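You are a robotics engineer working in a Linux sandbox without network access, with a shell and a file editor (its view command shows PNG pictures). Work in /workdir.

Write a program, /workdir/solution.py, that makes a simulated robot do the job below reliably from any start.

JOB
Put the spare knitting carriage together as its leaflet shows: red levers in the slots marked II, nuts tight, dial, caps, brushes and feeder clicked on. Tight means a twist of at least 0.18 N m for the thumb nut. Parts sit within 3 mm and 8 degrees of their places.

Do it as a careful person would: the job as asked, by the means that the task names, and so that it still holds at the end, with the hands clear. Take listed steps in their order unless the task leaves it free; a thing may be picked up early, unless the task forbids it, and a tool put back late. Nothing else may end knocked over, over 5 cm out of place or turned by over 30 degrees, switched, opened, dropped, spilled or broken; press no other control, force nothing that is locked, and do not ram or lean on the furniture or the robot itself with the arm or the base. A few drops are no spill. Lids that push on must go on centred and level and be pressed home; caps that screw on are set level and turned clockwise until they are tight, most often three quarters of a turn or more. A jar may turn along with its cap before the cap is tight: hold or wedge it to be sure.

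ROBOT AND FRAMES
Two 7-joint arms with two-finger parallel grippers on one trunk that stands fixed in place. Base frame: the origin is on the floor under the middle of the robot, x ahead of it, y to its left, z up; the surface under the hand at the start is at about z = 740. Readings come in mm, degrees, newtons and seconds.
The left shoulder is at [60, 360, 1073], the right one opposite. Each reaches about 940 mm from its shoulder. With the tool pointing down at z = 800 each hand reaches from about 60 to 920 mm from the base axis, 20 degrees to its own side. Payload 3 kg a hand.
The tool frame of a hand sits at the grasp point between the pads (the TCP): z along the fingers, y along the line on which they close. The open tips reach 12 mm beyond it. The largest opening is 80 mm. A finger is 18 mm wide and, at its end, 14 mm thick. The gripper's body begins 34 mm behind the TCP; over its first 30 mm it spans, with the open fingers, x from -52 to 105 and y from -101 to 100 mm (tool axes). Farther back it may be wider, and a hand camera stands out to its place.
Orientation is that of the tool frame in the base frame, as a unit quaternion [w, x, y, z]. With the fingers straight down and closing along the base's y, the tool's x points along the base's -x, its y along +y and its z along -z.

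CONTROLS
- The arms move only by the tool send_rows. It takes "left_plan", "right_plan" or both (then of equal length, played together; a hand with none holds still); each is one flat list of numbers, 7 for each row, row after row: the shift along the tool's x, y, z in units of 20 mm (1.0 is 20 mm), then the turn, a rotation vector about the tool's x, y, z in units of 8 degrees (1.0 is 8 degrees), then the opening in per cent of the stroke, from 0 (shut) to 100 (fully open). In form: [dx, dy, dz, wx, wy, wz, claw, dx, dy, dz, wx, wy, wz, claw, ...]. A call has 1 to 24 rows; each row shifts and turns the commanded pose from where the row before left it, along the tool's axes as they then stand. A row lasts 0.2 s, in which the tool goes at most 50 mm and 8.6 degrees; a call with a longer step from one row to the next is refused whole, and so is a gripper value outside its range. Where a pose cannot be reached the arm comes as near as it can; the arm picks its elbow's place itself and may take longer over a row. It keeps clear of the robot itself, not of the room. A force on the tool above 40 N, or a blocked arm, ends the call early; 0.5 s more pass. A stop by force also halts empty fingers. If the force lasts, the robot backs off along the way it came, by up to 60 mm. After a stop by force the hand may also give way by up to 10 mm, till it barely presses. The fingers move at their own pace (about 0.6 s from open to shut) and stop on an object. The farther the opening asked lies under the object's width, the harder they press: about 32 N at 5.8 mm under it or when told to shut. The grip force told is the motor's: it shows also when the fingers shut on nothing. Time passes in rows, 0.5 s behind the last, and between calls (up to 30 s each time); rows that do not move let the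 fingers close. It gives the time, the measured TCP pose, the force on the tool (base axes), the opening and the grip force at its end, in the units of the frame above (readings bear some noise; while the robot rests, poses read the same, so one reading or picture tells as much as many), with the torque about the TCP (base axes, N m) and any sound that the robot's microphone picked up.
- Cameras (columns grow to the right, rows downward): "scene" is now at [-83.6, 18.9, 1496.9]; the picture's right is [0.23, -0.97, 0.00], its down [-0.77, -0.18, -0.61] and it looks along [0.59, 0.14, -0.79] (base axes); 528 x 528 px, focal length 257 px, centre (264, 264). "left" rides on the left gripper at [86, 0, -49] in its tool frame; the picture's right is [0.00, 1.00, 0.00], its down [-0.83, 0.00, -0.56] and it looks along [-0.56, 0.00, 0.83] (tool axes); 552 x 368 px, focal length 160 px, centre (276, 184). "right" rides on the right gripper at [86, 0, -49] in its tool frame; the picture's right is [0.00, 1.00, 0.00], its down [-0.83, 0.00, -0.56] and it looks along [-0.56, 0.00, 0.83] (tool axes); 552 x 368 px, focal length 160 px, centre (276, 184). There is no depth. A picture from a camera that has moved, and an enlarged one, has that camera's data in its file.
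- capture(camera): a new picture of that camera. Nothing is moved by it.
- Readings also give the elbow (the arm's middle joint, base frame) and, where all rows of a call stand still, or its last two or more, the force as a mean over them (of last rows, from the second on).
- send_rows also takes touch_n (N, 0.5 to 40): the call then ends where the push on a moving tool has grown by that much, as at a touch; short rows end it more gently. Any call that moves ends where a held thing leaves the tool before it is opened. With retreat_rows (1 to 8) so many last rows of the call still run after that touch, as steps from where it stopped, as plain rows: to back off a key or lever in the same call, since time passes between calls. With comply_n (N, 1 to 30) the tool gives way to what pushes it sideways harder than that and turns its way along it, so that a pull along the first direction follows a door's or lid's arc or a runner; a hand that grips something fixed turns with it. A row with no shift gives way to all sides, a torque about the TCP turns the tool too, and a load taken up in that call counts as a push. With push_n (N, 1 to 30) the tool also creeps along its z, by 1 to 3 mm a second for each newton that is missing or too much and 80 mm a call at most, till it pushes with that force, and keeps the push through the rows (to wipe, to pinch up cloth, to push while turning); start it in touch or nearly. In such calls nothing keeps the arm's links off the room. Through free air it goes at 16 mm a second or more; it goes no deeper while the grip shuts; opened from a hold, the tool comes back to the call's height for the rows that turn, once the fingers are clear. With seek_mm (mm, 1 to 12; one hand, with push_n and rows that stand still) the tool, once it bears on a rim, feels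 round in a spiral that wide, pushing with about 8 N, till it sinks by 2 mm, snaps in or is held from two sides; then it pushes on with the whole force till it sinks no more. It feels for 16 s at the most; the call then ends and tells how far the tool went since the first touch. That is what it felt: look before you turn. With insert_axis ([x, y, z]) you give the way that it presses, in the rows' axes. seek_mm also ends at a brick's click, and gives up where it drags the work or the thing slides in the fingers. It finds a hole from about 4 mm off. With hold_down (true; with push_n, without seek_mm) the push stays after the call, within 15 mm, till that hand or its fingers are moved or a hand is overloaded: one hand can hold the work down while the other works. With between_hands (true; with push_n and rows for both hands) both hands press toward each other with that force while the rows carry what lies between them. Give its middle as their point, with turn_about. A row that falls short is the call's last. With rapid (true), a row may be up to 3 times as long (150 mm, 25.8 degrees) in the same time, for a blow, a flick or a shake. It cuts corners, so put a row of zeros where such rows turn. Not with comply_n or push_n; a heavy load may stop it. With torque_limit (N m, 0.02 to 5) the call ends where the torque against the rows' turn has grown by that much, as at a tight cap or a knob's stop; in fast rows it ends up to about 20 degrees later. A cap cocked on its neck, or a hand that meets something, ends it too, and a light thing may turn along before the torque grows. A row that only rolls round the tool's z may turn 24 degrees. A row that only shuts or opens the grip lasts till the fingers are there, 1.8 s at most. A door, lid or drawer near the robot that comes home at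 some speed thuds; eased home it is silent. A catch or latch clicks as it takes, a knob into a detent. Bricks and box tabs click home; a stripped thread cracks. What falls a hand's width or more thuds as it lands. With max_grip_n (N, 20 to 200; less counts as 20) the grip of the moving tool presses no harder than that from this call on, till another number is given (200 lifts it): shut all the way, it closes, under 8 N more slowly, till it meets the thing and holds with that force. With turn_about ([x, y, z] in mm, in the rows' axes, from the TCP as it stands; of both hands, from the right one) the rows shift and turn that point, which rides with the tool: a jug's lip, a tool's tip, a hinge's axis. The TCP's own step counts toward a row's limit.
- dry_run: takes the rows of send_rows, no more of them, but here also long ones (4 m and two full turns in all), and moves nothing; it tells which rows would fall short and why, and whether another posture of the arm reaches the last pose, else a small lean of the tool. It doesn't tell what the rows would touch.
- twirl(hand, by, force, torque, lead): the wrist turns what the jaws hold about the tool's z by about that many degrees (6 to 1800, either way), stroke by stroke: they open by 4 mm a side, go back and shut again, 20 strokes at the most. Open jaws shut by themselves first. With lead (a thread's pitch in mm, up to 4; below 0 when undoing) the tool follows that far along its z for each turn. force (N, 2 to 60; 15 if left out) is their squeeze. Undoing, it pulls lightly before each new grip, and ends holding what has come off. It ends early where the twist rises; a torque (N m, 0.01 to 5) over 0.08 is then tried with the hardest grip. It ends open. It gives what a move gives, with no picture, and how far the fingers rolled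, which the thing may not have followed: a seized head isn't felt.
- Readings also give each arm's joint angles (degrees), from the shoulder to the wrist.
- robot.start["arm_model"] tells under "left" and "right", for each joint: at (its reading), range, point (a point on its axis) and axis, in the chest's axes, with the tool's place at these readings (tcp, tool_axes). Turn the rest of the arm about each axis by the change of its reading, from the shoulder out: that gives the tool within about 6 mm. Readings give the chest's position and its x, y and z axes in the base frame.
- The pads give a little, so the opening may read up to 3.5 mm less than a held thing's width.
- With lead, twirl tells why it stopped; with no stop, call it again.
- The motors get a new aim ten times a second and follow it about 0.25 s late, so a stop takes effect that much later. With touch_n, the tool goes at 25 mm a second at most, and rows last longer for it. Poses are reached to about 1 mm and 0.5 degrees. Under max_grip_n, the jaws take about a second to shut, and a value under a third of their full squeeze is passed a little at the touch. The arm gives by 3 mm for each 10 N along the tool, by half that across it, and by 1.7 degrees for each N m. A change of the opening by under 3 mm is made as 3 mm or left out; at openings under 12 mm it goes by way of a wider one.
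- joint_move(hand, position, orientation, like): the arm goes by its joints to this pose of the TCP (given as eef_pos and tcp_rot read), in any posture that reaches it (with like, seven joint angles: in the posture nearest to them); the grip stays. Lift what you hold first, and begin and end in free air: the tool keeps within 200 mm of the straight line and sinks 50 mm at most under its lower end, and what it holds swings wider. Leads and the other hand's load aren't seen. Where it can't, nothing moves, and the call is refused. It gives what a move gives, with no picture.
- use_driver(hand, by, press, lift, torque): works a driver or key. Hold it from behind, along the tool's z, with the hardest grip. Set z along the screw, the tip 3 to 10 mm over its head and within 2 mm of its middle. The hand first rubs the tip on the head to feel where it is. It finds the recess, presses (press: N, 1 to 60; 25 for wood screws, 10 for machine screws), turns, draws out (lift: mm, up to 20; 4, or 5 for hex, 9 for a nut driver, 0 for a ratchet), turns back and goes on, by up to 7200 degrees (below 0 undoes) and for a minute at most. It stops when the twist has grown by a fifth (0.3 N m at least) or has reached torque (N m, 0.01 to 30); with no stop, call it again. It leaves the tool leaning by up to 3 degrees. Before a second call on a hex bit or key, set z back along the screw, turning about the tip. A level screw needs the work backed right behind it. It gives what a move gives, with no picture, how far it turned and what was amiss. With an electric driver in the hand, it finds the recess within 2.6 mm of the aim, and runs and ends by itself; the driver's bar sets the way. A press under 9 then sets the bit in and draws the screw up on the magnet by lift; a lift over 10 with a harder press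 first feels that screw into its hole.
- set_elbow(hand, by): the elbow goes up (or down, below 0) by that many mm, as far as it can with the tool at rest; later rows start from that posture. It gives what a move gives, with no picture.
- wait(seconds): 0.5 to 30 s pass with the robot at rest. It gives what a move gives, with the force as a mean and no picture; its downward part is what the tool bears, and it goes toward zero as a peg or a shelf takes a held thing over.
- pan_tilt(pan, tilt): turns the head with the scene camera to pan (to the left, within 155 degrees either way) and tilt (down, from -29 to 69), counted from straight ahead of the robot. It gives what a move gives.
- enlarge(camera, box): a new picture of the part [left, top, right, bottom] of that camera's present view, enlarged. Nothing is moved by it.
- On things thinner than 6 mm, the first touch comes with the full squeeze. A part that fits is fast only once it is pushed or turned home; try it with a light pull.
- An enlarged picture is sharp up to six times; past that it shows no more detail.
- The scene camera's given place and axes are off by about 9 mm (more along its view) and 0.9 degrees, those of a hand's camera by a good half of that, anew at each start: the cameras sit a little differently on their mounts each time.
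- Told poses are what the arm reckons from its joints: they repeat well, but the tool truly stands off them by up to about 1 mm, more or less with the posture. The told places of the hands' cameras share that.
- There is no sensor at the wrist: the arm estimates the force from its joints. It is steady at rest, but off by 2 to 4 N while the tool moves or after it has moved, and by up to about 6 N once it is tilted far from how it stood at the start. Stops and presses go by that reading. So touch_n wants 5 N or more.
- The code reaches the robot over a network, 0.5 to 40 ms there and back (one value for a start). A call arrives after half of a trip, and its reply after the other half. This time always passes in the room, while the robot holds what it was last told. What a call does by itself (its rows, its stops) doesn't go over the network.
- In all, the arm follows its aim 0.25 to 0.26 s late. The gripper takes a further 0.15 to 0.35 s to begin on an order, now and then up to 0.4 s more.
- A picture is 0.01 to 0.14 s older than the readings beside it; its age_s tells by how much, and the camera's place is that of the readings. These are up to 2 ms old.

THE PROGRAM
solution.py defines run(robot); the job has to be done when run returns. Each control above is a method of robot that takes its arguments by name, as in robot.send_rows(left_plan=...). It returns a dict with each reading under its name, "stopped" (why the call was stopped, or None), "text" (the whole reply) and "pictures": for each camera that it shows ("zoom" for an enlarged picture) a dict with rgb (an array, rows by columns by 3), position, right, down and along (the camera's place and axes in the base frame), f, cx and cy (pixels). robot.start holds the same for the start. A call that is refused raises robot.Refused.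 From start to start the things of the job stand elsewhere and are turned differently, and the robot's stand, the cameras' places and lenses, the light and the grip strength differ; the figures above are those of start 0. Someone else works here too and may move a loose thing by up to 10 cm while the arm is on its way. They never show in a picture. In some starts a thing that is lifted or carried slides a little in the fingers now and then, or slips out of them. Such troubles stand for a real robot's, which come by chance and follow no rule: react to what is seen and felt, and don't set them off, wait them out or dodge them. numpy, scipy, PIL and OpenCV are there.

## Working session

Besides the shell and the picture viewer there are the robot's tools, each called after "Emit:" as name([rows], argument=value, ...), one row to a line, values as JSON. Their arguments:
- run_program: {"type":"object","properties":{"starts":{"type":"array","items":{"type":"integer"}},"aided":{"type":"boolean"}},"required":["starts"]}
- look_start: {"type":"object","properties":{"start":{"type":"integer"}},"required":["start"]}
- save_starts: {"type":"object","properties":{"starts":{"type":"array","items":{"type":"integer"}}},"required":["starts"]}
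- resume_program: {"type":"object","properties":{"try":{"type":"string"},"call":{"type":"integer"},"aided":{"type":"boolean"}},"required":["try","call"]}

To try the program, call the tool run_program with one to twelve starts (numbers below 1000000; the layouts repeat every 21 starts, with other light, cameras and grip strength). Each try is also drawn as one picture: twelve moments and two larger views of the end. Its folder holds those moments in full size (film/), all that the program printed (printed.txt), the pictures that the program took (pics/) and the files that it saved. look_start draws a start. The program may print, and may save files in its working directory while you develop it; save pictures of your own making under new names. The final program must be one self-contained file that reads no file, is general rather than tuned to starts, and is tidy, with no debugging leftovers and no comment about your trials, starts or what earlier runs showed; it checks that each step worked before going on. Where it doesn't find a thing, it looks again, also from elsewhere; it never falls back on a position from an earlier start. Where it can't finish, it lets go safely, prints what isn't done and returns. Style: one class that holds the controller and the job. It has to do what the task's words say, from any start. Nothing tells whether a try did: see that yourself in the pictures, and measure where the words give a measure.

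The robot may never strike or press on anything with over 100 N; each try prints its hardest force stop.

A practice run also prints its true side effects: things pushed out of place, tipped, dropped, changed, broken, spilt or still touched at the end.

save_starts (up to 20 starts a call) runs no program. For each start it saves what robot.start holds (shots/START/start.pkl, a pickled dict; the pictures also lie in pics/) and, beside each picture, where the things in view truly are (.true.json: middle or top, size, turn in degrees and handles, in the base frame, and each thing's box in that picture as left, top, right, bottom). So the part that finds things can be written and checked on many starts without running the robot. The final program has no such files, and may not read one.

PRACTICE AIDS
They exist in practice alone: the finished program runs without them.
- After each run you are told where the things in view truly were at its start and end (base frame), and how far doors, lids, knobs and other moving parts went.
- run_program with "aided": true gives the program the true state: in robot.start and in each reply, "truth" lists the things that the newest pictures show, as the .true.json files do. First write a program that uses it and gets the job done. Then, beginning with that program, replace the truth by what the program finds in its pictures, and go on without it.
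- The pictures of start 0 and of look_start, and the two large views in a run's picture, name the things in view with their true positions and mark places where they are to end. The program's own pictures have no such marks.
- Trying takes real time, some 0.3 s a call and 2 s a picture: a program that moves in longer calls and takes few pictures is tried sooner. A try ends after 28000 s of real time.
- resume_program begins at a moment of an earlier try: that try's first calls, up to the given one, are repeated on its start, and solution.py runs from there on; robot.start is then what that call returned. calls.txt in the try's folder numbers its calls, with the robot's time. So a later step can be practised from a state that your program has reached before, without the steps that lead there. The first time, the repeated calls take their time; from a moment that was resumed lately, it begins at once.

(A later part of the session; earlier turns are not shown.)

```bash
cd /workdir && cat src/c_things.py
```

```text
# ---------------------------------------------------------------- the kit (each part: origin on its underside)

def trapezoid(x0, half0, x1, half1, y=0.0):
    return np.array([[x0, y - half0], [x1, y - half1], [x1, y + half1], [x0, y + half0]], float)


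def turned_part(radius, z0, z1, chamfer, x=0.0, y=0.0, **style):
    return lathe([(radius, z0), (radius, z1 - chamfer), (radius - chamfer, z1)], x, y, creases=False, **style)


def base_shape():
    """The carriage's base plate: origin at the foot of the centre post, x to the rear, y to the left."""
    def pocket(inner, wall):
        return rim(inner, wall, 0, 3.9, 1.1, 1.3, creases=False, polarity=1)

    shapes = [mark(rect(-36, 84, -125.7, 125.7), 0), mark(rect(-94, -36, -60, 60), -1), turned_part(4, 0, 41, 1),
              pocket(trapezoid(40.4, 10.3, 67.7, 29.2), 2.95)]
    for side in (1, -1):
        ends = sorted((65.4 * side, 110.6 * side))
        shapes += [pocket(trapezoid(-20.55, 19.9, 8.65, 9.45, 36 * side), 2.95), pocket(rect(-15.1, -2.9, *ends), 2),
                   pocket(rect(-0.1, 12.1, *ends), 2), pocket(rect(52.4, 67.6, *ends), 2.9),
                   turned_part(4, 0, 41, 1, 36, 68 * side), turned_part(3, 0, 14.5, 1, -71, 43 * side)]
    return join(*shapes)


def lever_shape(width):
    half = width / 2
    return join(block(rect(-half, half, -22, 22), 0, 5.6, 0.6), block(rect(-half, half, 9, 21), 5.6, 32, 1.2))


def cover_shape():
    return join(prism(rect(-36, 84, -90, 90), 20.5, 23.3), prism(rect(-36, -33, -90, 90), 0, 20.5),
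                prism(rect(81, 84, -90, 90), 0, 20.5), block(rect(30, 44, -24, 24), 23.3, 38, 2),
                rim(rect(59.4, 78.6, -9.6, 9.6), 2.5, 23.3, 27), mark(trapezoid(-34, 3.9, -27.3, 0.1), 23.3),
                *[mark(circle(4.7, x, y), 23.3) for x, y in ((0, 0), (36, 68), (36, -68))])


def handle_shape():
    shapes = [moved(lathe([(8.8, -31), (8.8, 31)], sides=24, creases=False), pose((0, 0, 43.6), (-90, 0, 0)))]
    for side in (1, -1):
        shapes += [prism(rect(-12, 12, *sorted((34 * side, 80 * side))), 0, 7.3), mark(circle(4.8, 0, 68 * side), 7.3),
                   lathe([(5.2, 7.3), (5.2, 32)], 0, 42 * side, creases=False)]
    return join(*shapes)


def sinker_shape():
    half = np.array([[6, 60], [-15.3, 101.2], [-32, 98.8], [-40.8, 88]])
    plain = dict(creases=False)
    return join(prism(np.concatenate([half, half[::-1] * [1, -1]]), 0, 2, **plain),
                prism(rect(1, 15, -60, 60), 0, 2, **plain), prism(rect(13, 15, -60, 60), 2, 14, **plain),
                *[mark(circle(3.7, 0, y), 2) for y in (43, -43)],
                *[turned_part(2.9, 2, 12.5, 0.8, x, y) for x, y in ((-24, 81), (-26, 0), (-24, -81))])


def grip(x, y, yaw, width, face, tips=None, skew=0):
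    """A way to hold a part: where, the hand's yaw, the width between the pads and the heights that they may touch.

    Tips is the fingertips' height for fitting the part; without it the grip only serves for fetching, for which
    the hand may also be askew by so many degrees.
    """
    return [dict(at=(x, y), yaw=yaw + turn, width=width, face=face, tips=tips, skew=skew) for turn in (0, 180)]


def round_grip(width, face, tips):
    return grip(0, 0, 0, width, face, tips)[:1] + grip(0, 0, ROUND / 2, width, face)[:1]


def points_on(shape, gap=5.0):
    """Points along all of a shape's edges."""
    points = np.concatenate([np.linspace(a, b, int(np.linalg.norm(b - a) / gap) + 2) for a, b in zip(shape['a'], shape['b'])])
    return points[np.unique(np.round(points / 2), axis=0, return_index=True)[1]]


def kind(shape, colour, grips, spin=360):
    """A kind of part. It looks the same when turned by spin degrees."""
    return dict(shape=shape, colour=colour, grips=grips, spin=spin, size=np.ptp(shape['a'], axis=0).max(),
                middle=(shape['a'].min(0) + shape['a'].max(0)) / 2, cloud=points_on(shape))


ROUND = 15
KINDS = {
    'stitch cam': kind(block(trapezoid(-14, 19, 14, 9), 0, 15, 0.65), 'orange',
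                       grip(0, 0, 90, 28, (2, 15), 6, 24) + grip(-11, 0, 0, 37.5, (2, 15), None, 8)),
    'raising cam': kind(block(trapezoid(-13, 28, 13, 10), 0, 15, 0.5), 'yellow',
                        grip(0, 0, 90, 26, (2, 15), 6, 24) + grip(-11, 0, 0, 55, (2, 15), None, 8)),
    'hold lever': kind(lever_shape(11), 'red',
                       grip(0, 15, 0, 12, (12, 31), 17, 40) + grip(0, 15, 90, 11, (12, 31), 17, 40)),
    'slip lever': kind(lever_shape(14), 'teal',
                       grip(0, 15, 0, 12, (12, 31), 17, 40) + grip(0, 15, 90, 14, (12, 31), 17, 40)),
    'cover': kind(cover_shape(), 'pale', grip(37, 0, 0, 48, (25.5, 38), 25.5) + grip(37, 0, 90, 14, (28.5, 38), 28.5)),
    'tripper': kind(join(block(rect(-9, 9, -9, 9), 0, 18, 0.6),
                         prism(trapezoid(9, 4.8, 25, 1.5), 9.1, 14.9, creases=False)), 'blue',
                    grip(0, 0, 0, 18, (2, 18), 6, 32) + grip(8, 0, 90, 34, (3, 13), None, 8)),
    'ring': kind(join(turned_part(26, 0, 8, 0.9), mark(circle(4.5), 8)), 'teal', round_grip(52, (1.5, 8), 1.8), ROUND),
    'dial': kind(turned_part(22, 0, 17, 1.3), 'pale', round_grip(44, (2, 17), 5), ROUND),
    'handle': kind(handle_shape(), 'pale', grip(0, 0, 90, 17.6, (31, 52), 34.6, 24)[:1], 180),
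    'cap': kind(turned_part(9, 0, 16, 1.35, polarity=1), 'black', round_grip(18, (2, 16), 4), ROUND),
    'sinker plate': kind(sinker_shape(), 'pale', grip(-26, 0, 0, 5.8, (3.2, 12), 3.2) + grip(-26, 0, 45, 5.8, (3.2, 12))
                         + grip(-26, 0, -45, 5.8, (3.2, 12))),
    'nut': kind(join(lathe([(8.05, 0), (8.05, 6.85)], creases=False), turned_part(13, 6.85, 20, 1),
                     mark(circle(3.3), 20)), 'pale', round_grip(26, (4, 20), 11), ROUND),
    'feeder': kind(join(turned_part(10, 0, 18, 1.15), lathe([(4.46, 18), (8.1, 27)]), mark(circle(2.8), 27)),
                   'green', round_grip(20, (2, 18), 5), ROUND),
    'brush': kind(join(lathe([(16, 1.3), (16, 4)], creases=False), turned_part(8, 4, 19, 1.25)), 'pale',
                  round_grip(16, (6, 19), 6), ROUND),
}
BASE = base_shape()
BASE_HEIGHT = 22.0
LEAFLET = moved(prism(rect(0, 296, -214, 214), -1, 0, creases=False), pose(turn=(0, -62, 0)))
LEAFLET_FOOT = moved(prism(rect(0, 140, -214, 214), -1, 0, creases=False), pose(turn=(0, -62, 0)))
LEAFLET_FOOT.update({key: LEAFLET_FOOT[key][np.minimum(LEAFLET_FOOT['a'], LEAFLET_FOOT['b'])[:, 2] < 50]
                     for key in LEAFLET_FOOT if key != 'solids'})
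# What the hands keep clear of: the base on its board, and the leaflet with the box behind it and the wall.
BOARD = prism(rect(-106, 96, -138, 138), -BASE_HEIGHT, -1)
BASE_BULK = join(BASE, BOARD, prism(rect(-22, 70, -114, 114), 0, 4), prism(rect(-48, 97, -139, 139), -BASE_HEIGHT, 0),
                 prism(rect(0, 28, -168, 168), -BASE_HEIGHT, -12))
LEAFLET_BULK = join(*[prism(rect(x, 200, -216, 216), 0, (x + 3) * np.tan(np.radians(62))) for x in range(-2, 140, 3)],
                    prism(rect(195, 400, -1000, 1000), 0, 900))


def footprint(thing):
    return cv2.convexHull(apply(thing['pose'], KINDS[thing['kind']]['cloud'])[:, :2].astype(np.float32))


def overlap(one, other):
    """Whether two things, as they were seen, would take up the same place."""
    return cv2.intersectConvexConvex(footprint(one), footprint(other))[0] > 60


def step(name, on, x, y, z, yaw, entry, how='lay', rest=0):
    """A step of the leaflet: the part and its place, on the base or on an earlier part.

    Entry and rest are heights above that place: where the part first meets its guides, and where a light push ends.
    """
    return dict(kind=name, on=on, place=flat(x, y, z, yaw), entry=entry, how=how, rest=rest)


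STEPS = [
    step('stitch cam', 'base', -6, 36, 0, 0, 4), step('stitch cam', 'base', -6, -36, 0, 0, 4),
    step('raising cam', 'base', 54, 0, 0, 180, 4),
    step('hold lever', 'base', -9, 88, 0, 0, 4), step('hold lever', 'base', -9, -88, 0, 180, 4),
    step('slip lever', 'base', 60, 88, 0, 0, 4), step('slip lever', 'base', 60, -88, 0, 180, 4),
    step('cover', 'base', 0, 0, 0, 0, 21),
    step('tripper', 'cover', 69, 0, 24, 0, 4), step('ring', 'base', 0, 0, 24, 0, 18),
    step('dial', 'base', 0, 0, 32, 0, 10, 'click', 6),
    step('handle', 'base', 36, 0, 24, 0, 18),
    step('cap', 'base', 36, 68, 32, 0, 10, 'click', 4), step('cap', 'base', 36, -68, 32, 0, 10, 'click', 4),
    step('sinker plate', 'base', -71, 0, 0, 0, 15),
    step('nut', 'base', -71, 43, 8, 0, 7, 'screw'), step('nut', 'base', -71, -43, 8, 0, 7, 'screw'),
    step('feeder', 'sinker plate', -26, 0, 2, 0, 11, 'click', 7.5),
    step('brush', 'sinker plate', -24, 81, 2, 0, 11, 'click', 7.5),
    step('brush', 'sinker plate', -24, -81, 2, 0, 11, 'click', 7.5),
]
THREAD = 6.0        # how far a nut runs down its stud, a mm to the turn
NUT_TIPS = 15.5     # how high over the base the fingertips stay on a nut, to clear the sinker plate's flange
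TIGHT = 0.24        # N m; 0.18 are asked for, and the reading is noisy


# ---------------------------------------------------------------- the robot's hands

HANDS = ('left', 'right')
DOWN = np.diag([-1.0, 1.0, -1.0, 1.0])


def hand_pose(position, yaw, pitch=0.0):
    """Fingers down; at yaw 0 they close along y and the camera is on the near side. Pitch raises the camera."""
    return pose(position, (0, 0, yaw)) @ pose(turn=(0, pitch, 0)) @ DOWN


def hand_pieces(opening):
    """The gripper in its tool frame, as stacks of (outline, z); the camera's own housing comes last."""
    pieces = []
    for side in (1, -1):
        def section(half_x, inner, outer, z):
            return rect(-half_x, half_x, *sorted((side * (opening / 2 + inner), side * (opening / 2 + outer)))), z
        pieces += [[section(9, 0, 15, -6.5), section(9, 0, 15, 12)],
                   [section(10.5, 7, 26, -22), section(9, 9, 16, -6.5)],
                   [section(11, 7, 26, -35), section(10.5, 7, 26, -22)]]
    return pieces + [[(rect(-24, 24, -101, 101), -55), (rect(-15, 15, -101, 101), -34.5)],
                     [(rect(-31, 31, -101, 101), -115), (rect(-24, 24, -101, 101), -55)],
                     [(rect(-54, -24, -17, 17), -88), (rect(-54, -24, -17, 17), -48)],
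                     [(circle(95, sides=12), -200), (circle(95, sides=12), -118)],
                     [(rect(24, 112, -17, 17), -115), (rect(72, 112, -17, 17), -48)]]


@functools.cache
def hand_shape(opening):
    """What of the gripper can hide things from its camera."""
    return join(*[loft([ring(*level) for level in piece]) for piece in hand_pieces(opening)[:7]])


@functools.cache
def hand_cloud(opening):
    """Points all over the gripper, closest on the fingers."""
    points = []
    for (top, z0), (bottom, z1) in hand_pieces(opening):
        gap = 3.0 if z1 > -30 else 7.0 if z1 > -100 else 20.0
        low = ring(bottom, z1)
        outlines = [ring(top, z0) * t + low * (1 - t) for t in np.linspace(0, 1, int((z1 - z0) / gap) + 2)]
        outlines += [low.mean(0) * t + low * (1 - t) for t in np.linspace(0, 1, int(np.ptp(bottom, 0).min() / gap) + 2)]
        for outline in outlines:
            for a, b in zip(outline, np.roll(outline, -1, 0)):
                points.append(np.linspace(a, b, int(np.linalg.norm(b - a) / gap) + 1, endpoint=False))
    return np.concatenate(points)


def shoulder(hand):
    return np.array([60.0, 360.0 if hand == 'left' else -360.0, 1073.0])


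def spare_reach(hand, T):
    """By how many mm the arm could still stretch with its tool at T."""
    way = T[:3, 3] - shoulder(hand)
    along = way @ T[:3, 2]
    return 719.4 - np.hypot(along - 207, np.sqrt(max(way @ way - along ** 2, 0)) - 88)


def wrist_roll(hand, T):
    """The hand's roll, counted from the middle of the wrist's range, and its lean as a level rotation vector."""
    x, y, z, w = Rotation.from_matrix((T @ DOWN)[:3, :3]).as_quat()
    yaw = np.degrees(2 * np.arctan2(z, w))
    return wrap(yaw - middle_yaw(hand, T[:3, 3])), turn_of(T @ DOWN @ flat(0, 0, 0, -yaw))


def middle_yaw(hand, position):
    way = position - shoulder(hand)
    return np.degrees(np.arctan2(way[1], way[0])) + (-45 if hand == 'left' else 45)


RELEASE = 8.0       # by how much the fingers open to let a fitted part go


@functools.cache
def holds(name, fetching):
    """The ways to have the hand on an upright part, cheapest first; hold is the tool's pose in the part's frame.

    A part that is only fetched may be held low, with the hand leaning far and not square to its faces.
    """
    out = []
    for way in KINDS[name]['grips']:
        if fetching:
            angles = itertools.product((0, 15, -15, 28, -28, 37, 44, 50), (0, 7, -7, 14, -14, 21, -21),
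                                       np.arange(-way['skew'], way['skew'] + 1, 8))
        else:
            pitches = () if way['tips'] is None else (0,) if name == 'nut' else (0, 8, -8, 16, -16)
            angles = [(pitch, 0, 0) for pitch in pitches]
        for pitch, roll, skew in angles:
            T = flat(0, 0, 0, way['yaw'] + skew) @ pose(turn=(roll, 0, 0)) @ hand_pose((0, 0, 0), 0, pitch)
            opening = way['width'] + 14 + 0.2 * abs(skew) + 0.2 * abs(roll)
            tips = apply(T, ring(rect(-9, 9, -way['width'] / 2, way['width'] / 2), 12))[:, 2]
            outer = apply(T, ring(rect(-9, 9, -opening / 2 - 15, opening / 2 + 15), 12))[:, 2]
            z = max((way['face'][0] if fetching else way['tips']) - tips.min(), 1.5 - outer.min())
            if z + max(tips[:2].min(), tips[2:].min()) < way['face'][1] - 6 or not roll:
                pad = apply(T, (0, 0, 3 if abs(pitch) < 20 else 6))
                cost = ((0.3 if fetching else 0.9) * abs(pitch) + 0.4 * abs(skew)
                        + (0.4 if name == 'handle' else 1.2) * abs(roll)
                        + 6 * (way['tips'] is None and KINDS[name]['spin'] != ROUND))
                hold = pose((*(way['at'] - pad[:2]), z)) @ T
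                out.append(dict(hold=hold, width=way['width'], opening=opening, cost=cost, angles=(pitch, roll, skew)))
                if fetching and not roll and abs(pitch) < 20 and abs(skew) < 10:
                    high = max(0, way['face'][1] - way['face'][0] - 5)
                    out += [dict(out[-1], hold=lifted(hold, up) @ pose((aside, 0, 0)), opening=opening - 7,
                                 cost=cost + 10 + abs(aside)) for up in (0, high) for aside in (0, 5, -5)]
    return sorted(out, key=lambda way: way['cost'])
```

```bash
cd /workdir && cat src/d_job.py
```

```text
# ---------------------------------------------------------------- the controller and the job

MAP_CORNER, MAP_SIZE = np.array([0.0, -900.0]), (1300, 1900)
OVERVIEW = {'left': (390, 400, 1170), 'right': (390, -230, 1170)}
PARKED = {'left': (590, 560, 1100), 'right': (590, -520, 1100)}


class Trouble(Exception):
    """A step did not go as it should."""


class Dropped(Trouble):
    """The fingers have lost what they held."""


def cost_of(plan):
    return plan['cost'] if plan else np.inf


class Job:
    def __init__(self, robot):
        self.robot = robot
        self.now = robot.start
        self.claw = {hand: self.now[hand + '_gripper_width'] for hand in HANDS}
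        self.aim = {hand: self.tcp(hand) for hand in HANDS}
        self.lens = {hand: make_view(robot.start['pictures'][hand], hand) for hand in HANDS}
        self.told_mount = {hand: inv(self.tcp(hand)) @ self.lens[hand]['told'] for hand in HANDS}
        self.mount = {hand: np.eye(4) for hand in HANDS}      # how each camera truly sits, against its told pose
        self.pictures_taken = {hand: 1 for hand in HANDS}
        self.wood = {hand: None for hand in HANDS}
        self.table = 740.0
        self.base = self.leaflet = None
        self.loose, self.fitted = [], []
        self.heard = ''

    # ------------------------------------------------------------ moving

    def tcp(self, hand):
        w, x, y, z = self.now[hand + '_tcp_rot']
        return pose(self.now[hand + '_eef_pos'], Rotation.from_quat([x, y, z, w]).as_rotvec(degrees=True))

    def width(self, hand):
        return self.now[hand + '_gripper_width']

    def rows(self, hand, path, pace, turn=8.0):
        """Rows that take the tool through the poses, at most pace mm and turn degrees in each."""
        rows, at = [], self.aim[hand]
        for goal in path:
            start, change = at, inv(at) @ goal
            count = int(max(distance(at, goal) / pace, np.linalg.norm(turn_of(change)) / turn)) + 1
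            for k in range(1, count + 1):
                after = between(start, goal, k / count)
                change, at = inv(at) @ after, after
                rows.append([*change[:3, 3] / 20, *turn_of(change) / 8, self.claw[hand] / 0.8])
        return rows

    def still(self, hand, count):
        return [[0, 0, 0, 0, 0, 0, self.claw[hand] / 0.8]] * count

    def send(self, hand, rows, **options):
        """Plays the rows and tells why they were stopped, if they were."""
        for k in range(0, len(rows), 24):
            self.now = self.robot.send_rows(**{hand + '_plan': np.ravel(rows[k:k + 24]).tolist()}, **options)
            self.heard += self.now.get('heard') or ''
            if self.now['stopped'] or 'push_n' in options:
                self.aim[hand] = self.tcp(hand)
                if 'left the tool' in (self.now['stopped'] or ''):
                    raise Dropped('a part slipped out of the fingers')
                break
            for row in np.array(rows[k:k + 24]):
                self.aim[hand] = self.aim[hand] @ pose(20 * row[:3], 8 * row[3:6])
        return self.now['stopped']

    def move(self, hand, path, pace=40.0, **options):
        return self.send(hand, self.rows(hand, path, pace) + self.still(hand, 1), **options)

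    def set_claw(self, hand, opening):
        self.claw[hand] = float(np.clip(opening, 0, 80))
        self.send(hand, self.still(hand, 3))

    def heights(self, without=(), things=None):
        """Height maps of all that stands on the table: with a small and with a generous margin round things."""
        if things is None:
            things = [thing for thing in self.loose + self.fitted if not any(thing is other for other in without)]
        solids = [s for thing in things for s in moved(KINDS[thing['kind']]['shape'], thing['pose'])['solids']]
        solids += moved(BASE_BULK, self.base)['solids'] + moved(LEAFLET_BULK, self.leaflet)['solids']
        grid = np.full(MAP_SIZE, self.table, np.float32)
        for corners in sorted((solid['corners'] for solid in solids), key=lambda c: c[:, 2].max()):
            outline = cv2.convexHull(np.round((corners[:, :2] - MAP_CORNER)[:, ::-1]).astype(np.int32))
            cv2.fillConvexPoly(grid, outline, float(corners[:, 2].max()))
        return [cv2.dilate(grid, cv2.getStructuringElement(cv2.MORPH_ELLIPSE, (size, size))) for size in (3, 15)]

    @staticmethod
    def headroom(grid, T, cloud):
        """How far the points, given in the frame T, could sink before one meets something."""
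        points = apply(T, cloud)
        cells = np.clip(np.round(points[:, :2] - MAP_CORNER).astype(int), 0, np.subtract(MAP_SIZE, 1))
        return float((points[:, 2] - grid[cells[:, 0], cells[:, 1]]).min())

    def route(self, hand, goal, grid, cloud, bend):
        """Poses from here to the goal, bent toward the robot, each as high as the things below require."""
        start = self.aim[hand]
        (roll0, lean0), (roll1, lean1) = wrist_roll(hand, start), wrist_roll(hand, goal)
        count = int(max(distance(start, goal) + 2 * bend, 3 * abs(roll1 - roll0),
                        3 * np.linalg.norm(lean1 - lean0)) / 10) + 2
        path = []
        for share in np.linspace(0, 1, count):
            position = start[:3, 3] + share * (goal[:3, 3] - start[:3, 3]) - (bend * np.sin(np.pi * share), 0, 0)
            yaw = middle_yaw(hand, position) + roll0 + share * (roll1 - roll0)
            T = pose(position, lean0 + share * (lean1 - lean0)) @ flat(0, 0, 0, yaw) @ DOWN
            for _ in range(2):
                short = min(12, spare_reach(hand, start), spare_reach(hand, goal)) - spare_reach(hand, T)
                T[:2, 3] -= max(short, 0) * unit((position - shoulder(hand))[:2])
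            path.append(T)
        needed = np.array([T[2, 3] + max(0, 10 - self.headroom(grid, T, cloud)) for T in path])
        apart = np.abs(np.subtract.outer(np.arange(count), np.arange(count)))
        needed = (needed - 8.0 * np.maximum(apart - 1, 0)).max(1)
        needed = np.minimum(np.maximum.accumulate(needed), np.maximum.accumulate(needed[::-1])[::-1])
        return [lifted(T, z - T[2, 3]) for T, z in zip(path, needed)]

    def travel(self, hand, goal, load=None):
        """Goes to a pose in free air, over whatever is in the way, with the load (a thing) in the fingers."""
        cloud = hand_cloud(round(max(self.width(hand), self.claw[hand])))
        if load:
            cloud = np.concatenate([cloud, apply(load['held'], KINDS[load['kind']]['cloud'])])
        grid = self.heights([load])[1]
        routes = [self.route(hand, goal, grid, cloud, bend) for bend in (0, 60, 130)]
        path = min(routes, key=lambda path: max(T[2, 3] for T in path) + 0.6 * len(path))
        stride = 2 if load else 4
        stopped = self.move(hand, path[:-1:stride] + [path[-1], goal], 25 if load else 48)
        if not stopped and distance(self.tcp(hand), goal) > 3:
            note('off by', self.tcp(hand)[:3, 3] - goal[:3, 3], self.now[hand + '_joint angles'])  #DEV
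            self.aim[hand] = self.tcp(hand)
            stopped = self.move(hand, [goal], 10)
        if stopped or distance(self.tcp(hand), goal) > 6:
            raise Trouble(f'the {hand} hand did not arrive ({stopped})')
        self.aim[hand] = between(self.aim[hand], self.tcp(hand), 0.3)

    def park(self, hand):
        if distance(self.tcp(hand), hand_pose(PARKED[hand], 0)) > 30:
            self.travel(hand, hand_pose(PARKED[hand], 0))

    def use(self, hand):
        """Takes the other hand out of this one's way, and untwists this arm if its elbow has wandered."""
        self.park(HANDS[hand == 'left'])
        if abs(self.now[hand + '_joint angles'][2]) > 50:
            self.park(hand)
            note('twisted', self.now[hand + '_joint angles'])  #DEV
            self.now = self.robot.joint_move(hand=hand, position=list(PARKED[hand]), orientation=[0, 0, 1, 0],
                                             like=[-18, 5, 0, 110, 0, 65, -18])
            note('untwisted', self.now[hand + '_joint angles'], self.now['stopped'], self.now[hand + '_eef_pos'])  #DEV
            self.aim[hand] = self.tcp(hand)

    def fits(self, hand, T, opening, grids, room=1.0):
        """What speaks against having the hand at T, as a cost; infinite if it cannot be there."""
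        reach, cloud = spare_reach(hand, T), hand_cloud(round(opening))
        if not 1.5 < reach < 497 or any(self.headroom(grids[0], T, points) < room for points in (cloud[::20], cloud)):
            return np.inf
        roll = abs(wrist_roll(hand, T)[0])
        if roll > 156:
            return np.inf
        cramped = self.headroom(grids[1], T, cloud) < room
        return 8 * cramped + 0.3 * max(0, 25 - reach) + 0.02 * roll + 0.1 * max(0, roll - 130)

    # ------------------------------------------------------------ looking

    def camera(self, view):
        return view['told'] @ self.mount[view['hand']] @ view['turn']

    def photograph(self, hand, points, margin=0.0):
        """A picture by this hand's camera, enlarged to the points (base frame) and a margin round them."""
        lens, eye = self.lens[hand], self.told_mount[hand] @ self.mount[hand]
        seen = apply(inv(self.tcp(hand) @ eye), points)
        uv, pad = project(lens, seen), margin * lens['f'] / np.maximum(seen[:, 2:], 30)
        full = np.array(lens['rgb'].shape[1::-1])
        low, high = np.clip((uv - pad).min(0), 0, full), np.clip((uv + pad).max(0), 0, full)
        half = full / 2 * np.clip(((high - low) / full).max(), 1 / 6, 1)
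        middle = np.clip((low + high) / 2, half, full - half)
        box = np.round([*middle - half, *middle + half]).astype(int).tolist()
        view = make_view(self.robot.enlarge(camera=hand, box=box)['pictures']['zoom'], hand, self.wood[hand])
        view['screens'] = moved(hand_shape(round(self.width(hand))), inv(eye))['solids']
        if self.pictures_taken[hand] < 12:
            self.pictures_taken[hand] += 1
            self.told_mount[hand] = between(self.told_mount[hand], inv(self.tcp(hand)) @ view['told'],
                                            1 / self.pictures_taken[hand])
        view['tcp'] = view['told'] @ inv(self.told_mount[hand])
        self.aim[hand] = between(self.aim[hand], view['tcp'], 0.5)
        return view

    def overview(self, hand):
        """The table below and ahead of a hand that is held high, as one picture from above."""
        y = self.tcp(hand)[1, 3]
        views = [self.photograph(hand, ring(rect(*xs, *ys), self.table))
                 for xs in ((260, 600), (550, 1000)) for ys in ((y - 360, y + 30), (y - 30, y + 360))]
        if self.wood[hand] is None:
            self.wood[hand] = views[0]['wood'] = wood_of([view['rgb'] for view in views])
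        return seen_from_above(views, ((240, 1040), (round(y) - 420, round(y) + 420)), self.table)

    def find_base(self, views):
        places = grid_within(330, 4) + (650, 150, self.table + BASE_HEIGHT)
        found = [(score, T, view) for view in views for score, T in search_shape(
            view, self.camera(view), BASE, None, places, 4, [flat(0, 0, 0, yaw) for yaw in range(-12, 13, 3)])]
        score, T, view = max(found, key=lambda f: f[0], default=(0, None, None))
        if score < 0.55:
            raise Trouble('the carriage base was not found')
        self.base = self.refine([view], BASE, T, (4, 4, 0.5, 0.05, 0.05, 2), (4, 2.5, 1.5))[0]

    def find_leaflet(self, views):
        """Places the leaflet, which stands behind the base."""
        shifts, found = grid_within(100, 3), []
        for yaw in range(-10, 11):
            T = self.base @ flat(170, 0, -BASE_HEIGHT, yaw)
            scores = sum(score_shifts(view, self.camera(view), LEAFLET_FOOT, T, shifts, 8, colour_mask(view, 'pale'))
                         for view in views)
            found.append((scores.max(), pose(shifts[scores.argmax()]) @ T))
        T = max(found, key=lambda f: f[0])[1]
        self.leaflet = self.refine(views, LEAFLET_FOOT, T, (4, 4, 0.1, 0.02, 0.02, 1), (5, 3, 2))[0]

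    def refine(self, views, shape, T, sigma, reaches, count=250):
        """A shape's pose, fitted to the pictures from a guess, and the share of its edges that they confirm."""
        cameras = [inv(self.camera(view)) for view in views]
        change, shares = fit_edges(views, shape, lambda x: [C @ nudged(T, x) for C in cameras], sigma, reaches, count)
        return nudged(T, change), float(np.mean(shares))

    def calibrate(self, hand):
        """Learns how a hand's camera sits on its mount, from views of the base; the left hand also places the base."""
        self.use(hand)
        grids, views, poses = self.heights(), [], []
        corners = apply(self.base, ring(rect(-94, 84, -126, 126), 0))
        facing = middle_yaw(hand, self.base[:3, 3]) + (45 if hand == 'left' else -45)
        side = -1 if hand == 'left' else 1
        for yaw, pitch in ((-60 * side, 10), (0, -15), (0, 15), (70 * side, 0), (130 * side, 15)):
            attitude = hand_pose((0, 0, 0), facing + yaw, pitch)
            eye = attitude @ self.told_mount[hand]
            T = pose(self.base[:3, 3] - 210 * unit(eye[:3, 2] + (0, 0, -0.7)) - eye[:3, 3]) @ attitude
            T[:2, 3] -= max(0, 25 - spare_reach(hand, T)) * 1.1 * unit((T[:3, 3] - shoulder(hand))[:2])
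            if self.fits(hand, T, 80, grids, 15) == np.inf or T[2, 3] < self.table + 110:
                continue
            self.travel(hand, T)
            view = self.photograph(hand, corners, 10)
            found = search_shape(view, self.camera(view), BASE, None, grid_within(36, 2) + self.base[:3, 3], 2,
                                 [flat(0, 0, 0, yaw_of(self.base) + a) for a in (-1.5, 0, 1.5)])
            if found:
                T, share = self.refine([view], BASE, found[0][1], (4, 4, 5, 1, 1, 1.5), (3, 2, 1.2, 0.8), 500)
                if share > 0.6:
                    views.append(view)
                    poses.append(inv(self.camera(view)) @ T)
        if len(views) < 2:
            raise Trouble(f'the {hand} camera did not get a good view of the base')

        def unknowns(x):
            return pose(x[:3], x[3:6]), nudged(flat(*self.base[:2, 3], self.table + BASE_HEIGHT, yaw_of(self.base)), x[6:])

        def poses_of(x):
            mount, base = unknowns(x)
            return [inv(view['told'] @ mount) @ base for view in views]

        placed = (15, 15, 0.5, 0.05, 0.05, 2) if hand == 'left' else (0.6, 0.6, 0.5, 0.05, 0.05, 0.1)
        x, shares = fit_edges(views, BASE, poses_of, (6, 6, 6, 1, 1, 1, *placed), (1, 1, 0.8, 0.6), 500, poses)
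        self.mount[hand], base = unknowns(x)
        if hand == 'left':
            self.base, self.table = base, base[2, 3] - BASE_HEIGHT

    def candidates(self, view, name, centre, radius, step, most):
        """Where a picture seems to show such a part on the table, within a radius, as (score, pose)."""
        part, camera = KINDS[name], self.camera(view)
        places = grid_within(radius, step) + (*centre[:2], self.table)
        bulk = moved(LEAFLET, self.leaflet)['solids'] + moved(BOARD, self.base)['solids']
        places = places[~hidden(places + (0, 0, 15), camera[:3, 3], bulk, 1)]
        yaws = np.arange(0, part['spin'], 15 if part['size'] < 100 else 6)
        found = []
        for _, T in search_shape(view, camera, part['shape'], part['colour'], places, step,
                                 [flat(0, 0, 0, yaw) for yaw in yaws], most):
            lean = 3.0 if name == 'sinker plate' else 0.1
            T = self.refine([view], part['shape'], T, (4, 4, 0.5 + lean, lean, lean, 8), (step + 1, 2, 1.2), 120)[0]
            found.append((score_shifts(view, camera, part['shape'], T, np.zeros((1, 3)), 2,
                                       colour_mask(view, part['colour']))[0], T))
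        return found

    def take_stock(self, views):
        """Lists the loose parts that pictures from above show."""
        wanted = collections.Counter(step['kind'] for step in STEPS[len(self.fitted):])
        found = [(score, dict(kind=name, pose=T)) for view in views for name in wanted for score, T in
                 self.candidates(view, name, (620, view['told'][1, 3]), 560, 3 if KINDS[name]['size'] < 100 else 5,
                                 wanted[name] + 1)]
        self.loose = []
        for score, thing in sorted(found, key=lambda f: -f[0]):
            if wanted[thing['kind']] and score > 0.35 and not any(overlap(thing, other) for other in self.loose):
                wanted[thing['kind']] -= 1
                self.loose.append(thing)

    def survey(self):
        views = []
        for hand in HANDS:
            self.move(hand, [hand_pose(OVERVIEW[hand], 0, -7)], 48)
        for hand in HANDS:
            views.append(self.overview(hand))
        self.find_base(views)
        self.find_leaflet(views)
        for hand in HANDS:
            self.calibrate(hand)
        self.find_leaflet(views)
        self.take_stock(views)
```

```bash
cd /workdir && cat src/e_job.py
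```

```text
    # ------------------------------------------------------------ planning

    def best_turn(self, hand, name, T, hold, opening, grids):
        """The cost of the best way to have this hold on a part at T, and T turned to suit it."""
        turned = [T @ flat(0, 0, 0, yaw) for yaw in range(0, 360, KINDS[name]['spin'])]
        return min(((self.fits(hand, T @ hold, opening, grids), T) for T in turned), key=lambda option: option[0])

    def pick_ups(self, thing, grids, fetching):
        """Yields the ways to pick a thing up, cheapest first. Ways like those that have failed on it cost more."""
        waiting = []
        for way, hand in itertools.product(holds(thing['kind'], fetching), HANDS):
            while waiting and waiting[0]['cost'] < way['cost']:
                yield waiting.pop(0)
            cost, T = self.best_turn(hand, thing['kind'], thing['pose'], way['hold'], way['opening'], grids)
            if cost < np.inf:
                cost += sum(max(0, 30 - np.linalg.norm(turn_of(inv(failed) @ T @ way['hold'])))
                            for failed in thing.get('failed', ()))
                waiting.append(dict(way, thing=thing, hand=hand, start=T, fetching=fetching, cost=way['cost'] + cost))
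                waiting.sort(key=lambda way: way['cost'])
        yield from waiting

    def plan_fitting(self, thing, goal, grids):
        """The best way to take a thing straight to its place, if there is one."""
        best = None
        for way in self.pick_ups(thing, grids, False):
            if way['cost'] > cost_of(best):
                break
            cost, T = self.best_turn(way['hand'], thing['kind'], goal, way['hold'], way['width'] + RELEASE, grids)
            cost += way['cost'] + 2 * (way['hand'] == 'right')
            if cost < cost_of(best):
                best = dict(way, goal=T, cost=cost)
        return best

    def free_spots(self, thing, grid):
        """Places near the robot with room for a thing, best first. The rest of the sinker plate is left alone."""
        room = cv2.distanceTransform(np.uint8(grid <= self.table + 1), cv2.DIST_L2, 3)
        size, spots = KINDS[thing['kind']]['size'], []
        for spot in itertools.product(range(320, 720, 25), range(-330, 760, 25)):
            x, y = spot - self.base[:2, 3]
            free = min(room[tuple((spot - MAP_CORNER).astype(int))], 520 - y,
                       max(-240 - x, x + 90, 70 - y), spot[0] - 270, spot[1] + 400) - size / 2
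            way = np.linalg.norm(spot - thing['pose'][:2, 3])
            if free > 8 and way > 40:
                spots.append((way + 0.7 * np.hypot(x, y) - 3 * min(free, 60), spot))
        return [np.array(spot) for _, spot in sorted(spots)]

    def setting_down(self, way, grids, goal=None):
        """The way with a free spot to end at, from which the thing can be fitted at the goal, if one is given."""
        thing = way['thing']
        for spot, turn in itertools.product(self.free_spots(thing, grids[1])[:30], (0, 35, -35, 80, -80)):
            T = flat(0, 0, self.table, yaw_of(way['start']) + turn)
            T[:2, 3] = spot - apply(T, KINDS[thing['kind']]['middle'])[:2]
            if self.fits(way['hand'], T @ way['hold'], way['opening'], grids, 0.5) < 3:
                if goal is None or cost_of(self.plan_fitting(dict(kind=thing['kind'], pose=T), goal, grids)) < 25:
                    return dict(way, goal=T, fetching=True)
        return None

    def plan_move(self, thing, goal, grids):
        """The best way to fit a thing, or else to bring it to a free spot. Without a goal, only the latter."""
        direct = None if goal is None else self.plan_fitting(thing, goal, grids)
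        if cost_of(direct) < 24:
            return direct
        for way in itertools.islice(self.pick_ups(thing, grids, True), 6):
            fetch = self.setting_down(way, grids, goal)
            if fetch:
                return min(direct, dict(fetch, cost=fetch['cost'] + 16), key=cost_of)
        return direct

    def plan_with_neighbours(self, thing, goal, depth=2):
        """The next move toward getting a thing to its goal: its own, or that of a part which is in the way."""
        plan = self.plan_move(thing, goal, self.heights([thing]))
        if cost_of(plan) < 30 or not depth:
            return plan
        alone = self.plan_move(thing, goal, self.heights(self.loose))
        if cost_of(alone) + 15 < cost_of(plan):
            ends = [alone['start']] + [alone['goal']] * (not alone['fetching'])
            for other, T in itertools.product(self.loose, ends):
                if other is not thing and distance(other['pose'], T) < 230 and self.fits(
                        alone['hand'], T @ alone['hold'], alone['opening'], self.heights(things=[other])) == np.inf:
                    return self.plan_with_neighbours(other, None, depth - 1) or plan
        return plan

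    # ------------------------------------------------------------ picking up

    def close_look(self, hand, thing, margin):
        return self.photograph(hand, apply(thing['pose'], KINDS[thing['kind']]['cloud']), margin)

    def sight(self, view, thing, radius):
        """Looks for a thing near where it was, and notes its pose if it is there."""
        part, T = KINDS[thing['kind']], thing['pose']
        turns = (0,) if part['spin'] == ROUND else range(-42, 43, 6) if part['size'] < 100 else range(-8, 9, 2)
        found = search_shape(view, self.camera(view), part['shape'], part['colour'], grid_within(radius, 1.5) + T[:3, 3],
                             1.5, [nudged(T, (*-T[:3, 3], 0, 0, yaw)) for yaw in turns])
        if not found:
            return False
        lean = 3.0 if thing['kind'] == 'sinker plate' else 0.1
        T, share = self.refine([view], part['shape'], found[0][1], (3, 3, 0.4 + lean, lean, lean, 6), (2.5, 1.5, 1, 0.6))
        note('sight', 'score', found[0][0], 'share', share, 'moved', T[:3, 3] - thing['pose'][:3, 3], 'tilt', tilt_of(T))  #DEV
        if share > 0.45 and found[0][0] > 0.35:
            thing['pose'] = T
        return thing['pose'] is T

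    def look_over(self, hand, point, radius, height, turn=0):
        """A picture of the table round a point, from as nearly above it as the hand can get."""
        facing = middle_yaw(hand, point) + (45 if hand == 'left' else -45) + turn
        T = hand_pose((*point[:2], self.table + height), facing) @ pose((-40, 0, 0))
        grids = self.heights()
        for _ in range(40):
            if spare_reach(hand, T) > 15 and self.fits(hand, T, 80, grids, 15) < 8:
                break
            T[:2, 3] += (10 if spare_reach(hand, T) > 400 else -10) * unit((T[:3, 3] - shoulder(hand))[:2])
        self.use(hand)
        self.claw[hand] = 80
        self.travel(hand, T)
        return self.photograph(hand, ring(circle(radius, *point[:2], 8), self.table))

    def search(self, hand, thing):
        """Finds a thing that is not where it was."""
        name, last = thing['kind'], thing['pose'][:3, 3]
        others = [other for other in self.loose if other is not thing]
        for turn in (0, 70, -70):
            view = self.look_over(hand, last, 115 + KINDS[name]['size'] / 2, 190, turn)
            found = [(score, T) for score, T in self.candidates(view, name, last, 125, 3, 4)
                     if not any(overlap(dict(thing, pose=T), other) for other in others)]
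            score, T = max(found, key=lambda f: f[0], default=(0, None))
            note('search', name, [f[0] for f in found], None if T is None else T[:3, 3])  #DEV
            if score > 0.5:
                thing['pose'] = T
                return
        raise SystemExit(f'the {name} was not found')

    def grasp(self, plan):
        """Closes the fingers on a thing and notes how it sits in them. False if the move has to be planned anew."""
        thing, hand = plan['thing'], plan['hand']
        thing['pose'] = plan['start']
        self.use(hand)
        self.claw[hand] = plan['opening']
        self.travel(hand, lifted(thing['pose'] @ plan['hold'], 55))
        above = self.close_look(hand, thing, 16)
        if not self.sight(above, thing, 14):
            self.search(hand, thing)
            return False
        at = thing['pose'] @ plan['hold']
        if self.fits(hand, at, plan['opening'], self.heights([thing]), 0.3) == np.inf:
            return False
        thing.setdefault('failed', []).append(at)
        self.move(hand, [lifted(at, 32)], 15)
        if self.move(hand, [lifted(at, 24), lifted(at, 3)], 5, touch_n=9) or self.move(hand, [at], 2, touch_n=9):
            raise Trouble(f"the fingers met something beside the {thing['kind']}")
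        self.set_claw(hand, 0)
        note('closed', self.width(hand), 'of', plan['width'], 'at', self.tcp(hand)[:3, 3] - at[:3, 3], 'F', self.now[hand + '_contact_force'], self.now[hand + '_grip_force'])  #DEV
        if not -min(4.5, plan['width'] / 2) < self.width(hand) - plan['width'] < (8 if plan['fetching'] else 3):
            raise Trouble(f"the fingers did not close well on the {thing['kind']}")
        thing['failed'] = []
        thing['held'] = inv(self.tcp(hand)) @ thing['pose']
        if not plan['fetching']:
            self.measure_hold(plan, above)
        return True

    def measure_hold(self, plan, above):
        """Works out how a thing sits in the fingers, from pictures of it before and after they closed."""
        thing = plan['thing']
        view = self.close_look(plan['hand'], thing, 5)
        tcp, before, pivot = view['tcp'], thing['pose'], pose((0, 0, 5))
        expected = inv(tcp) @ before
        expected = pose((0, -(expected @ plan['hold'])[1, 3], 0)) @ expected

        def held(x):
            return inv(tcp) @ pose(x[:3]) @ tcp @ pivot @ pose(x[3:6], x[6:9]) @ inv(pivot) @ expected

        def poses_of(x):
            return [inv(self.camera(above)) @ pose(x[:3]) @ before, inv(self.camera(view)) @ tcp @ held(x)]

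        x, shares = fit_edges([above, view], KINDS[thing['kind']]['shape'], poses_of,
                              (1, 1, 1, 0.5, 0.5, 0.2, 1, 1, 3), (2, 1.2, 0.8, 0.6))
        thing['held'] = held(x)
        thing['first'] = self.in_hand(view, thing)[0]
        note('held', shares, 'vs plan', (thing['held'] @ plan['hold'])[:3, 3], turn_of(thing['held'] @ plan['hold']))  #DEV

    def in_hand(self, view, thing):
        """The pose of a held thing in the tool's frame by this picture alone, and the share of its edges confirmed."""
        eye, pivot = inv(self.camera(view)) @ view['tcp'], pose((0, 0, 5))

        def held(x):
            return pivot @ pose(x[:3], x[3:]) @ inv(pivot) @ thing['held']

        x, shares = fit_edges([view], KINDS[thing['kind']]['shape'], lambda x: [eye @ held(x)],
                              (1.5, 0.3, 2, 1, 4, 2), (3, 2, 1.2, 0.8, 0.6))
        return held(x), shares[0]

    def check_hold(self, hand, thing):
        """Looks at how the thing sits in the fingers now."""
        thing['pose'] = self.tcp(hand) @ thing['held']
        now, share = self.in_hand(self.close_look(hand, thing, 5), thing)
        slide = now @ inv(thing['first'])
        points = apply(thing['held'], KINDS[thing['kind']]['cloud'])
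        most = np.linalg.norm(apply(slide, points) - points, axis=1).max()
        note('slide', slide[:3, 3], turn_of(slide), 'most', most, 'share', share, 'width', self.width(hand))  #DEV
        if most > 0.8:
            thing['held'], thing['first'] = slide @ thing['held'], now

    # ------------------------------------------------------------ putting down

    def let_go(self, hand, thing, opening):
        """Opens the fingers round a thing and takes them straight up."""
        thing['pose'] = self.tcp(hand) @ thing.pop('held')
        self.set_claw(hand, opening)
        self.move(hand, [lifted(self.aim[hand], 8)], 4)
        self.move(hand, [lifted(self.aim[hand], 50)], 20)

    def put_down(self, plan):
        """Sets a held thing on the table. A hand that leans sideways has tipped it, and takes half of that back."""
        thing, hand = plan['thing'], plan['hand']
        seat = plan['goal'] @ inv(thing['held'])
        lean = np.degrees(np.arcsin(seat[2, 1])) * unit(np.cross(seat[:3, 1], (0, 0, 1)))
        seat = nudged(seat, (0, 0, 0, *-lean / 2 * (thing['kind'] != 'handle')))
        self.travel(hand, lifted(seat, 20), thing)
        self.move(hand, [lifted(seat, 12), lifted(seat, -0.8)], 2, touch_n=7)
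        note('put down', self.tcp(hand)[:3, 3] - seat[:3, 3], self.now[hand + '_contact_force'], self.width(hand), brief(self.now))  #DEV
        self.let_go(hand, thing, max(plan['opening'], self.width(hand) + 8))
        thing['pose'] = plan['goal']

    def engage(self, plan, step, seek):
        """Lowers a held thing into its guides, feeling round for them by seek mm if need be. True if it went in."""
        thing, hand = plan['thing'], plan['hand']
        self.travel(hand, lifted(plan['goal'] @ inv(thing['held']), step['entry'] + 14), thing)
        self.check_hold(hand, thing)
        seat = plan['goal'] @ inv(thing['held'])
        if self.fits(hand, seat, plan['width'] + RELEASE - 2, self.heights([thing]), -0.5) == np.inf:
            raise Trouble(f"the {thing['kind']} sits badly in the fingers")

        def went_in():
            note('down', self.tcp(hand)[:3, 3] - seat[:3, 3], 'F', self.now[hand + '_contact_force'], 'w', self.width(hand), brief(self.now))  #DEV
            return self.tcp(hand)[2, 3] - seat[2, 3] < step['rest'] + 1.8

        self.heard = ''
        self.move(hand, [lifted(seat, step['entry'] + 10), lifted(seat, step['entry'] + 4)], 4)
        self.move(hand, [lifted(seat, step['entry'] + 1.5), lifted(seat, -1.5)], 2, touch_n=9)
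        if seek and not went_in():
            self.send(hand, self.still(hand, 10), push_n=10, seek_mm=seek)
            self.aim[hand] = self.tcp(hand)
        if not went_in():
            self.move(hand, [lifted(self.aim[hand], step['entry'] + 6)], 4)
            return False
        for force in (22, 30):
            if step['how'] == 'click' and not self.heard:
                self.move(hand, [lifted(self.aim[hand], seat[2, 3] - self.aim[hand][2, 3] - 14)], 1.5, touch_n=force)
                went_in()  #DEV
        return step['how'] != 'click' or bool(self.heard)

    def insert(self, plan, step):
        thing, hand, goal = plan['thing'], plan['hand'], plan['goal']
        if not any(self.engage(plan, step, seek) for seek in (0, 3, 5)):
            raise Trouble(f"the {thing['kind']} did not go into its place")
        self.let_go(hand, thing, plan['width'] + RELEASE)
        thing['pose'] = goal
        view = self.close_look(hand, thing, 8)
        T, share = self.refine([view], KINDS[thing['kind']]['shape'], goal, (2, 2, 0.05, 0.05, 0.05, 2), (3, 2, 1.2, 0.8))
        note('seated', (inv(goal) @ T)[:2, 3], turn_of(inv(goal) @ T)[2], 'share', share)  #DEV
        if thing['kind'] in ('cover', 'sinker plate'):
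            thing['pose'] = between(goal, T, 0.5)
        if step['how'] == 'screw':
            self.screw(hand, thing)

    def screw(self, hand, nut):
        """Runs a nut down its stud stroke by stroke, and turns on till the twist shows that it is tight."""
        axis = np.array([*nut['pose'][:2, 3], self.base[2, 3] + NUT_TIPS + 12])
        grids, opened, light = self.heights([nut]), 33.0, 21.0
        yaws = middle_yaw(hand, axis) + np.arange(-150, 151, 5)
        free = [list(run) for ok, run in itertools.groupby(
            yaws, lambda yaw: self.fits(hand, hand_pose(axis, yaw), opened, grids, 0.3) < np.inf) if ok]
        span = min(max(map(np.ptp, free), default=0) - 16, 138)
        if span < 40:
            raise Trouble('there is no room to turn the nut')
        start = hand_pose(axis, np.mean(max(free, key=len)) + span / 2)
        note('stroke', span, 'from', yaw_of(start @ DOWN))  #DEV
        self.claw[hand] = opened
        self.travel(hand, lifted(start, 30))
        if self.move(hand, [lifted(start, 16), start], 3, touch_n=9):
            raise Trouble('the fingers met the nut')

        def rolls(angle, count, opening):
            rest = [[0, 0, 0, 0, 0, 0, opening / 0.8]]
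            return rest + [[0, 0, 0, 0, 0, angle / count / 8, opening / 0.8]] * count + rest

        def twists(count, opening):
            for _ in range(count):
                self.send(hand, rolls(span / 22, 1, opening))
                yield self.now[hand + '_wrist_torque'][2]

        for turns in (THREAD - 0.1, 0.3, 1, 2):
            for _ in range(int(np.ceil(turns * 360 / span))):
                if self.send(hand, rolls(span, 6, light) + rolls(-span, 6, opened)):
                    note('stroke stopped', brief(self.now))  #DEV
                    self.move(hand, [start])
            idle = np.mean(list(twists(6, opened)))
            readings = list(twists(16, 0))
            twist = np.mean(sorted(readings)[-3:]) - idle
            note('twist', twist, 'idle', idle, readings, 'F', self.now[hand + '_contact_force'], self.now[hand + '_grip_force'], self.heard)  #DEV
            self.set_claw(hand, opened)
            if twist > TIGHT:
                break
            self.move(hand, [start])
        self.move(hand, [lifted(self.aim[hand], 10), lifted(self.aim[hand], 45)], 10)
        nut['pose'] = lifted(nut['pose'], -THREAD)
        if twist <= TIGHT:
            raise Trouble('a nut did not get tight')

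    # ------------------------------------------------------------ the job

    def place_of(self, step):
        """Where a step's part belongs, in the robot's frame."""
        carrier = next((thing['pose'] for thing in self.fitted if thing['kind'] == step['on']), None)
        if carrier is None:
            carrier = next((self.place_of(other) for other in STEPS if other['kind'] == step['on']), self.base)
        return carrier @ step['place']

    def carry_out(self, plan, step=None):
        """Makes one planned move and clears up after it if it fails. True if it has fitted the step's part."""
        thing, hand = plan['thing'], plan['hand']
        note('MOVE', len(self.fitted), thing['kind'], 'fetch' if plan['fetching'] else 'fit', hand, 'cost', plan['cost'], np.array(plan['angles']), 'from', thing['pose'][:2, 3], 'to', plan['goal'][:2, 3])  #DEV
        try:
            if not self.grasp(plan):
                return False
            if plan['fetching']:
                self.put_down(plan)
                return False
            self.insert(plan, step)
            return True
        except Dropped:
            note('DROPPED', self.tcp(hand)[:3, 3])  #DEV
            T = self.tcp(hand) @ thing.pop('held')
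            thing['pose'] = flat(*T[:2, 3], self.table, yaw_of(T))
            self.search(hand, thing)
        except Trouble as trouble:
            note('TROUBLE', trouble)  #DEV
            if 'held' in thing:
                self.put_down(self.setting_down(dict(plan, hold=inv(thing['held'])), self.heights([thing])))
            else:
                self.set_claw(hand, plan['opening'])
                self.move(hand, [lifted(self.tcp(hand), 50)], 10)
        return False

    def clear_the_rear(self):
        """Fetches the parts that would be hard to get at once the carriage has grown."""
        built = [dict(kind=step['kind'], pose=self.place_of(step)) for step in STEPS]
        for thing in list(self.loose):
            turn = max(k for k, step in enumerate(STEPS) if step['kind'] == thing['kind'])
            for _ in range(3):
                if distance(thing['pose'], self.base) > 260:
                    break
                now, later = (cost_of(next(self.pick_ups(thing, self.heights(things=things), True), None))
                              for things in ([], built[:turn]))
                plan = self.plan_with_neighbours(thing, None) if later > now + 12 else None
                if not plan:
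                    break
                self.carry_out(plan)

    def do_step(self, step):
        for attempt in range(10):
            plans = [self.plan_with_neighbours(thing, self.place_of(step))
                     for thing in self.loose if thing['kind'] == step['kind']]
            plan = min(plans, key=cost_of, default=None)
            if not plan:
                raise Trouble(f"the {step['kind']} is out of reach")
            if self.carry_out(plan, step):
                self.loose = [other for other in self.loose if other is not plan['thing']]
                self.fitted.append(plan['thing'])
                return
        raise Trouble(f"the {step['kind']} would not go on")

    def run(self):
        self.survey()
        note('base', self.base[:3, 3], yaw_of(self.base), 'leaflet', (inv(self.base) @ self.leaflet)[:3, 3], yaw_of(self.leaflet))  #DEV
        note('stock', len(self.loose), ' '.join(f"{t['kind']}({t['pose'][0, 3]:.0f},{t['pose'][1, 3]:.0f})" for t in self.loose))  #DEV
        checkpoint(self)  #DEV
        self.assemble()

    def assemble(self):
        if not self.fitted:
            self.clear_the_rear()
        for step in STEPS[len(self.fitted):]:
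            checkpoint(self)  #DEV
            self.do_step(step)
        for hand in HANDS:
            self.park(hand)
        note('ALL DONE')  #DEV


def run(robot):
    Job(robot).run()
```

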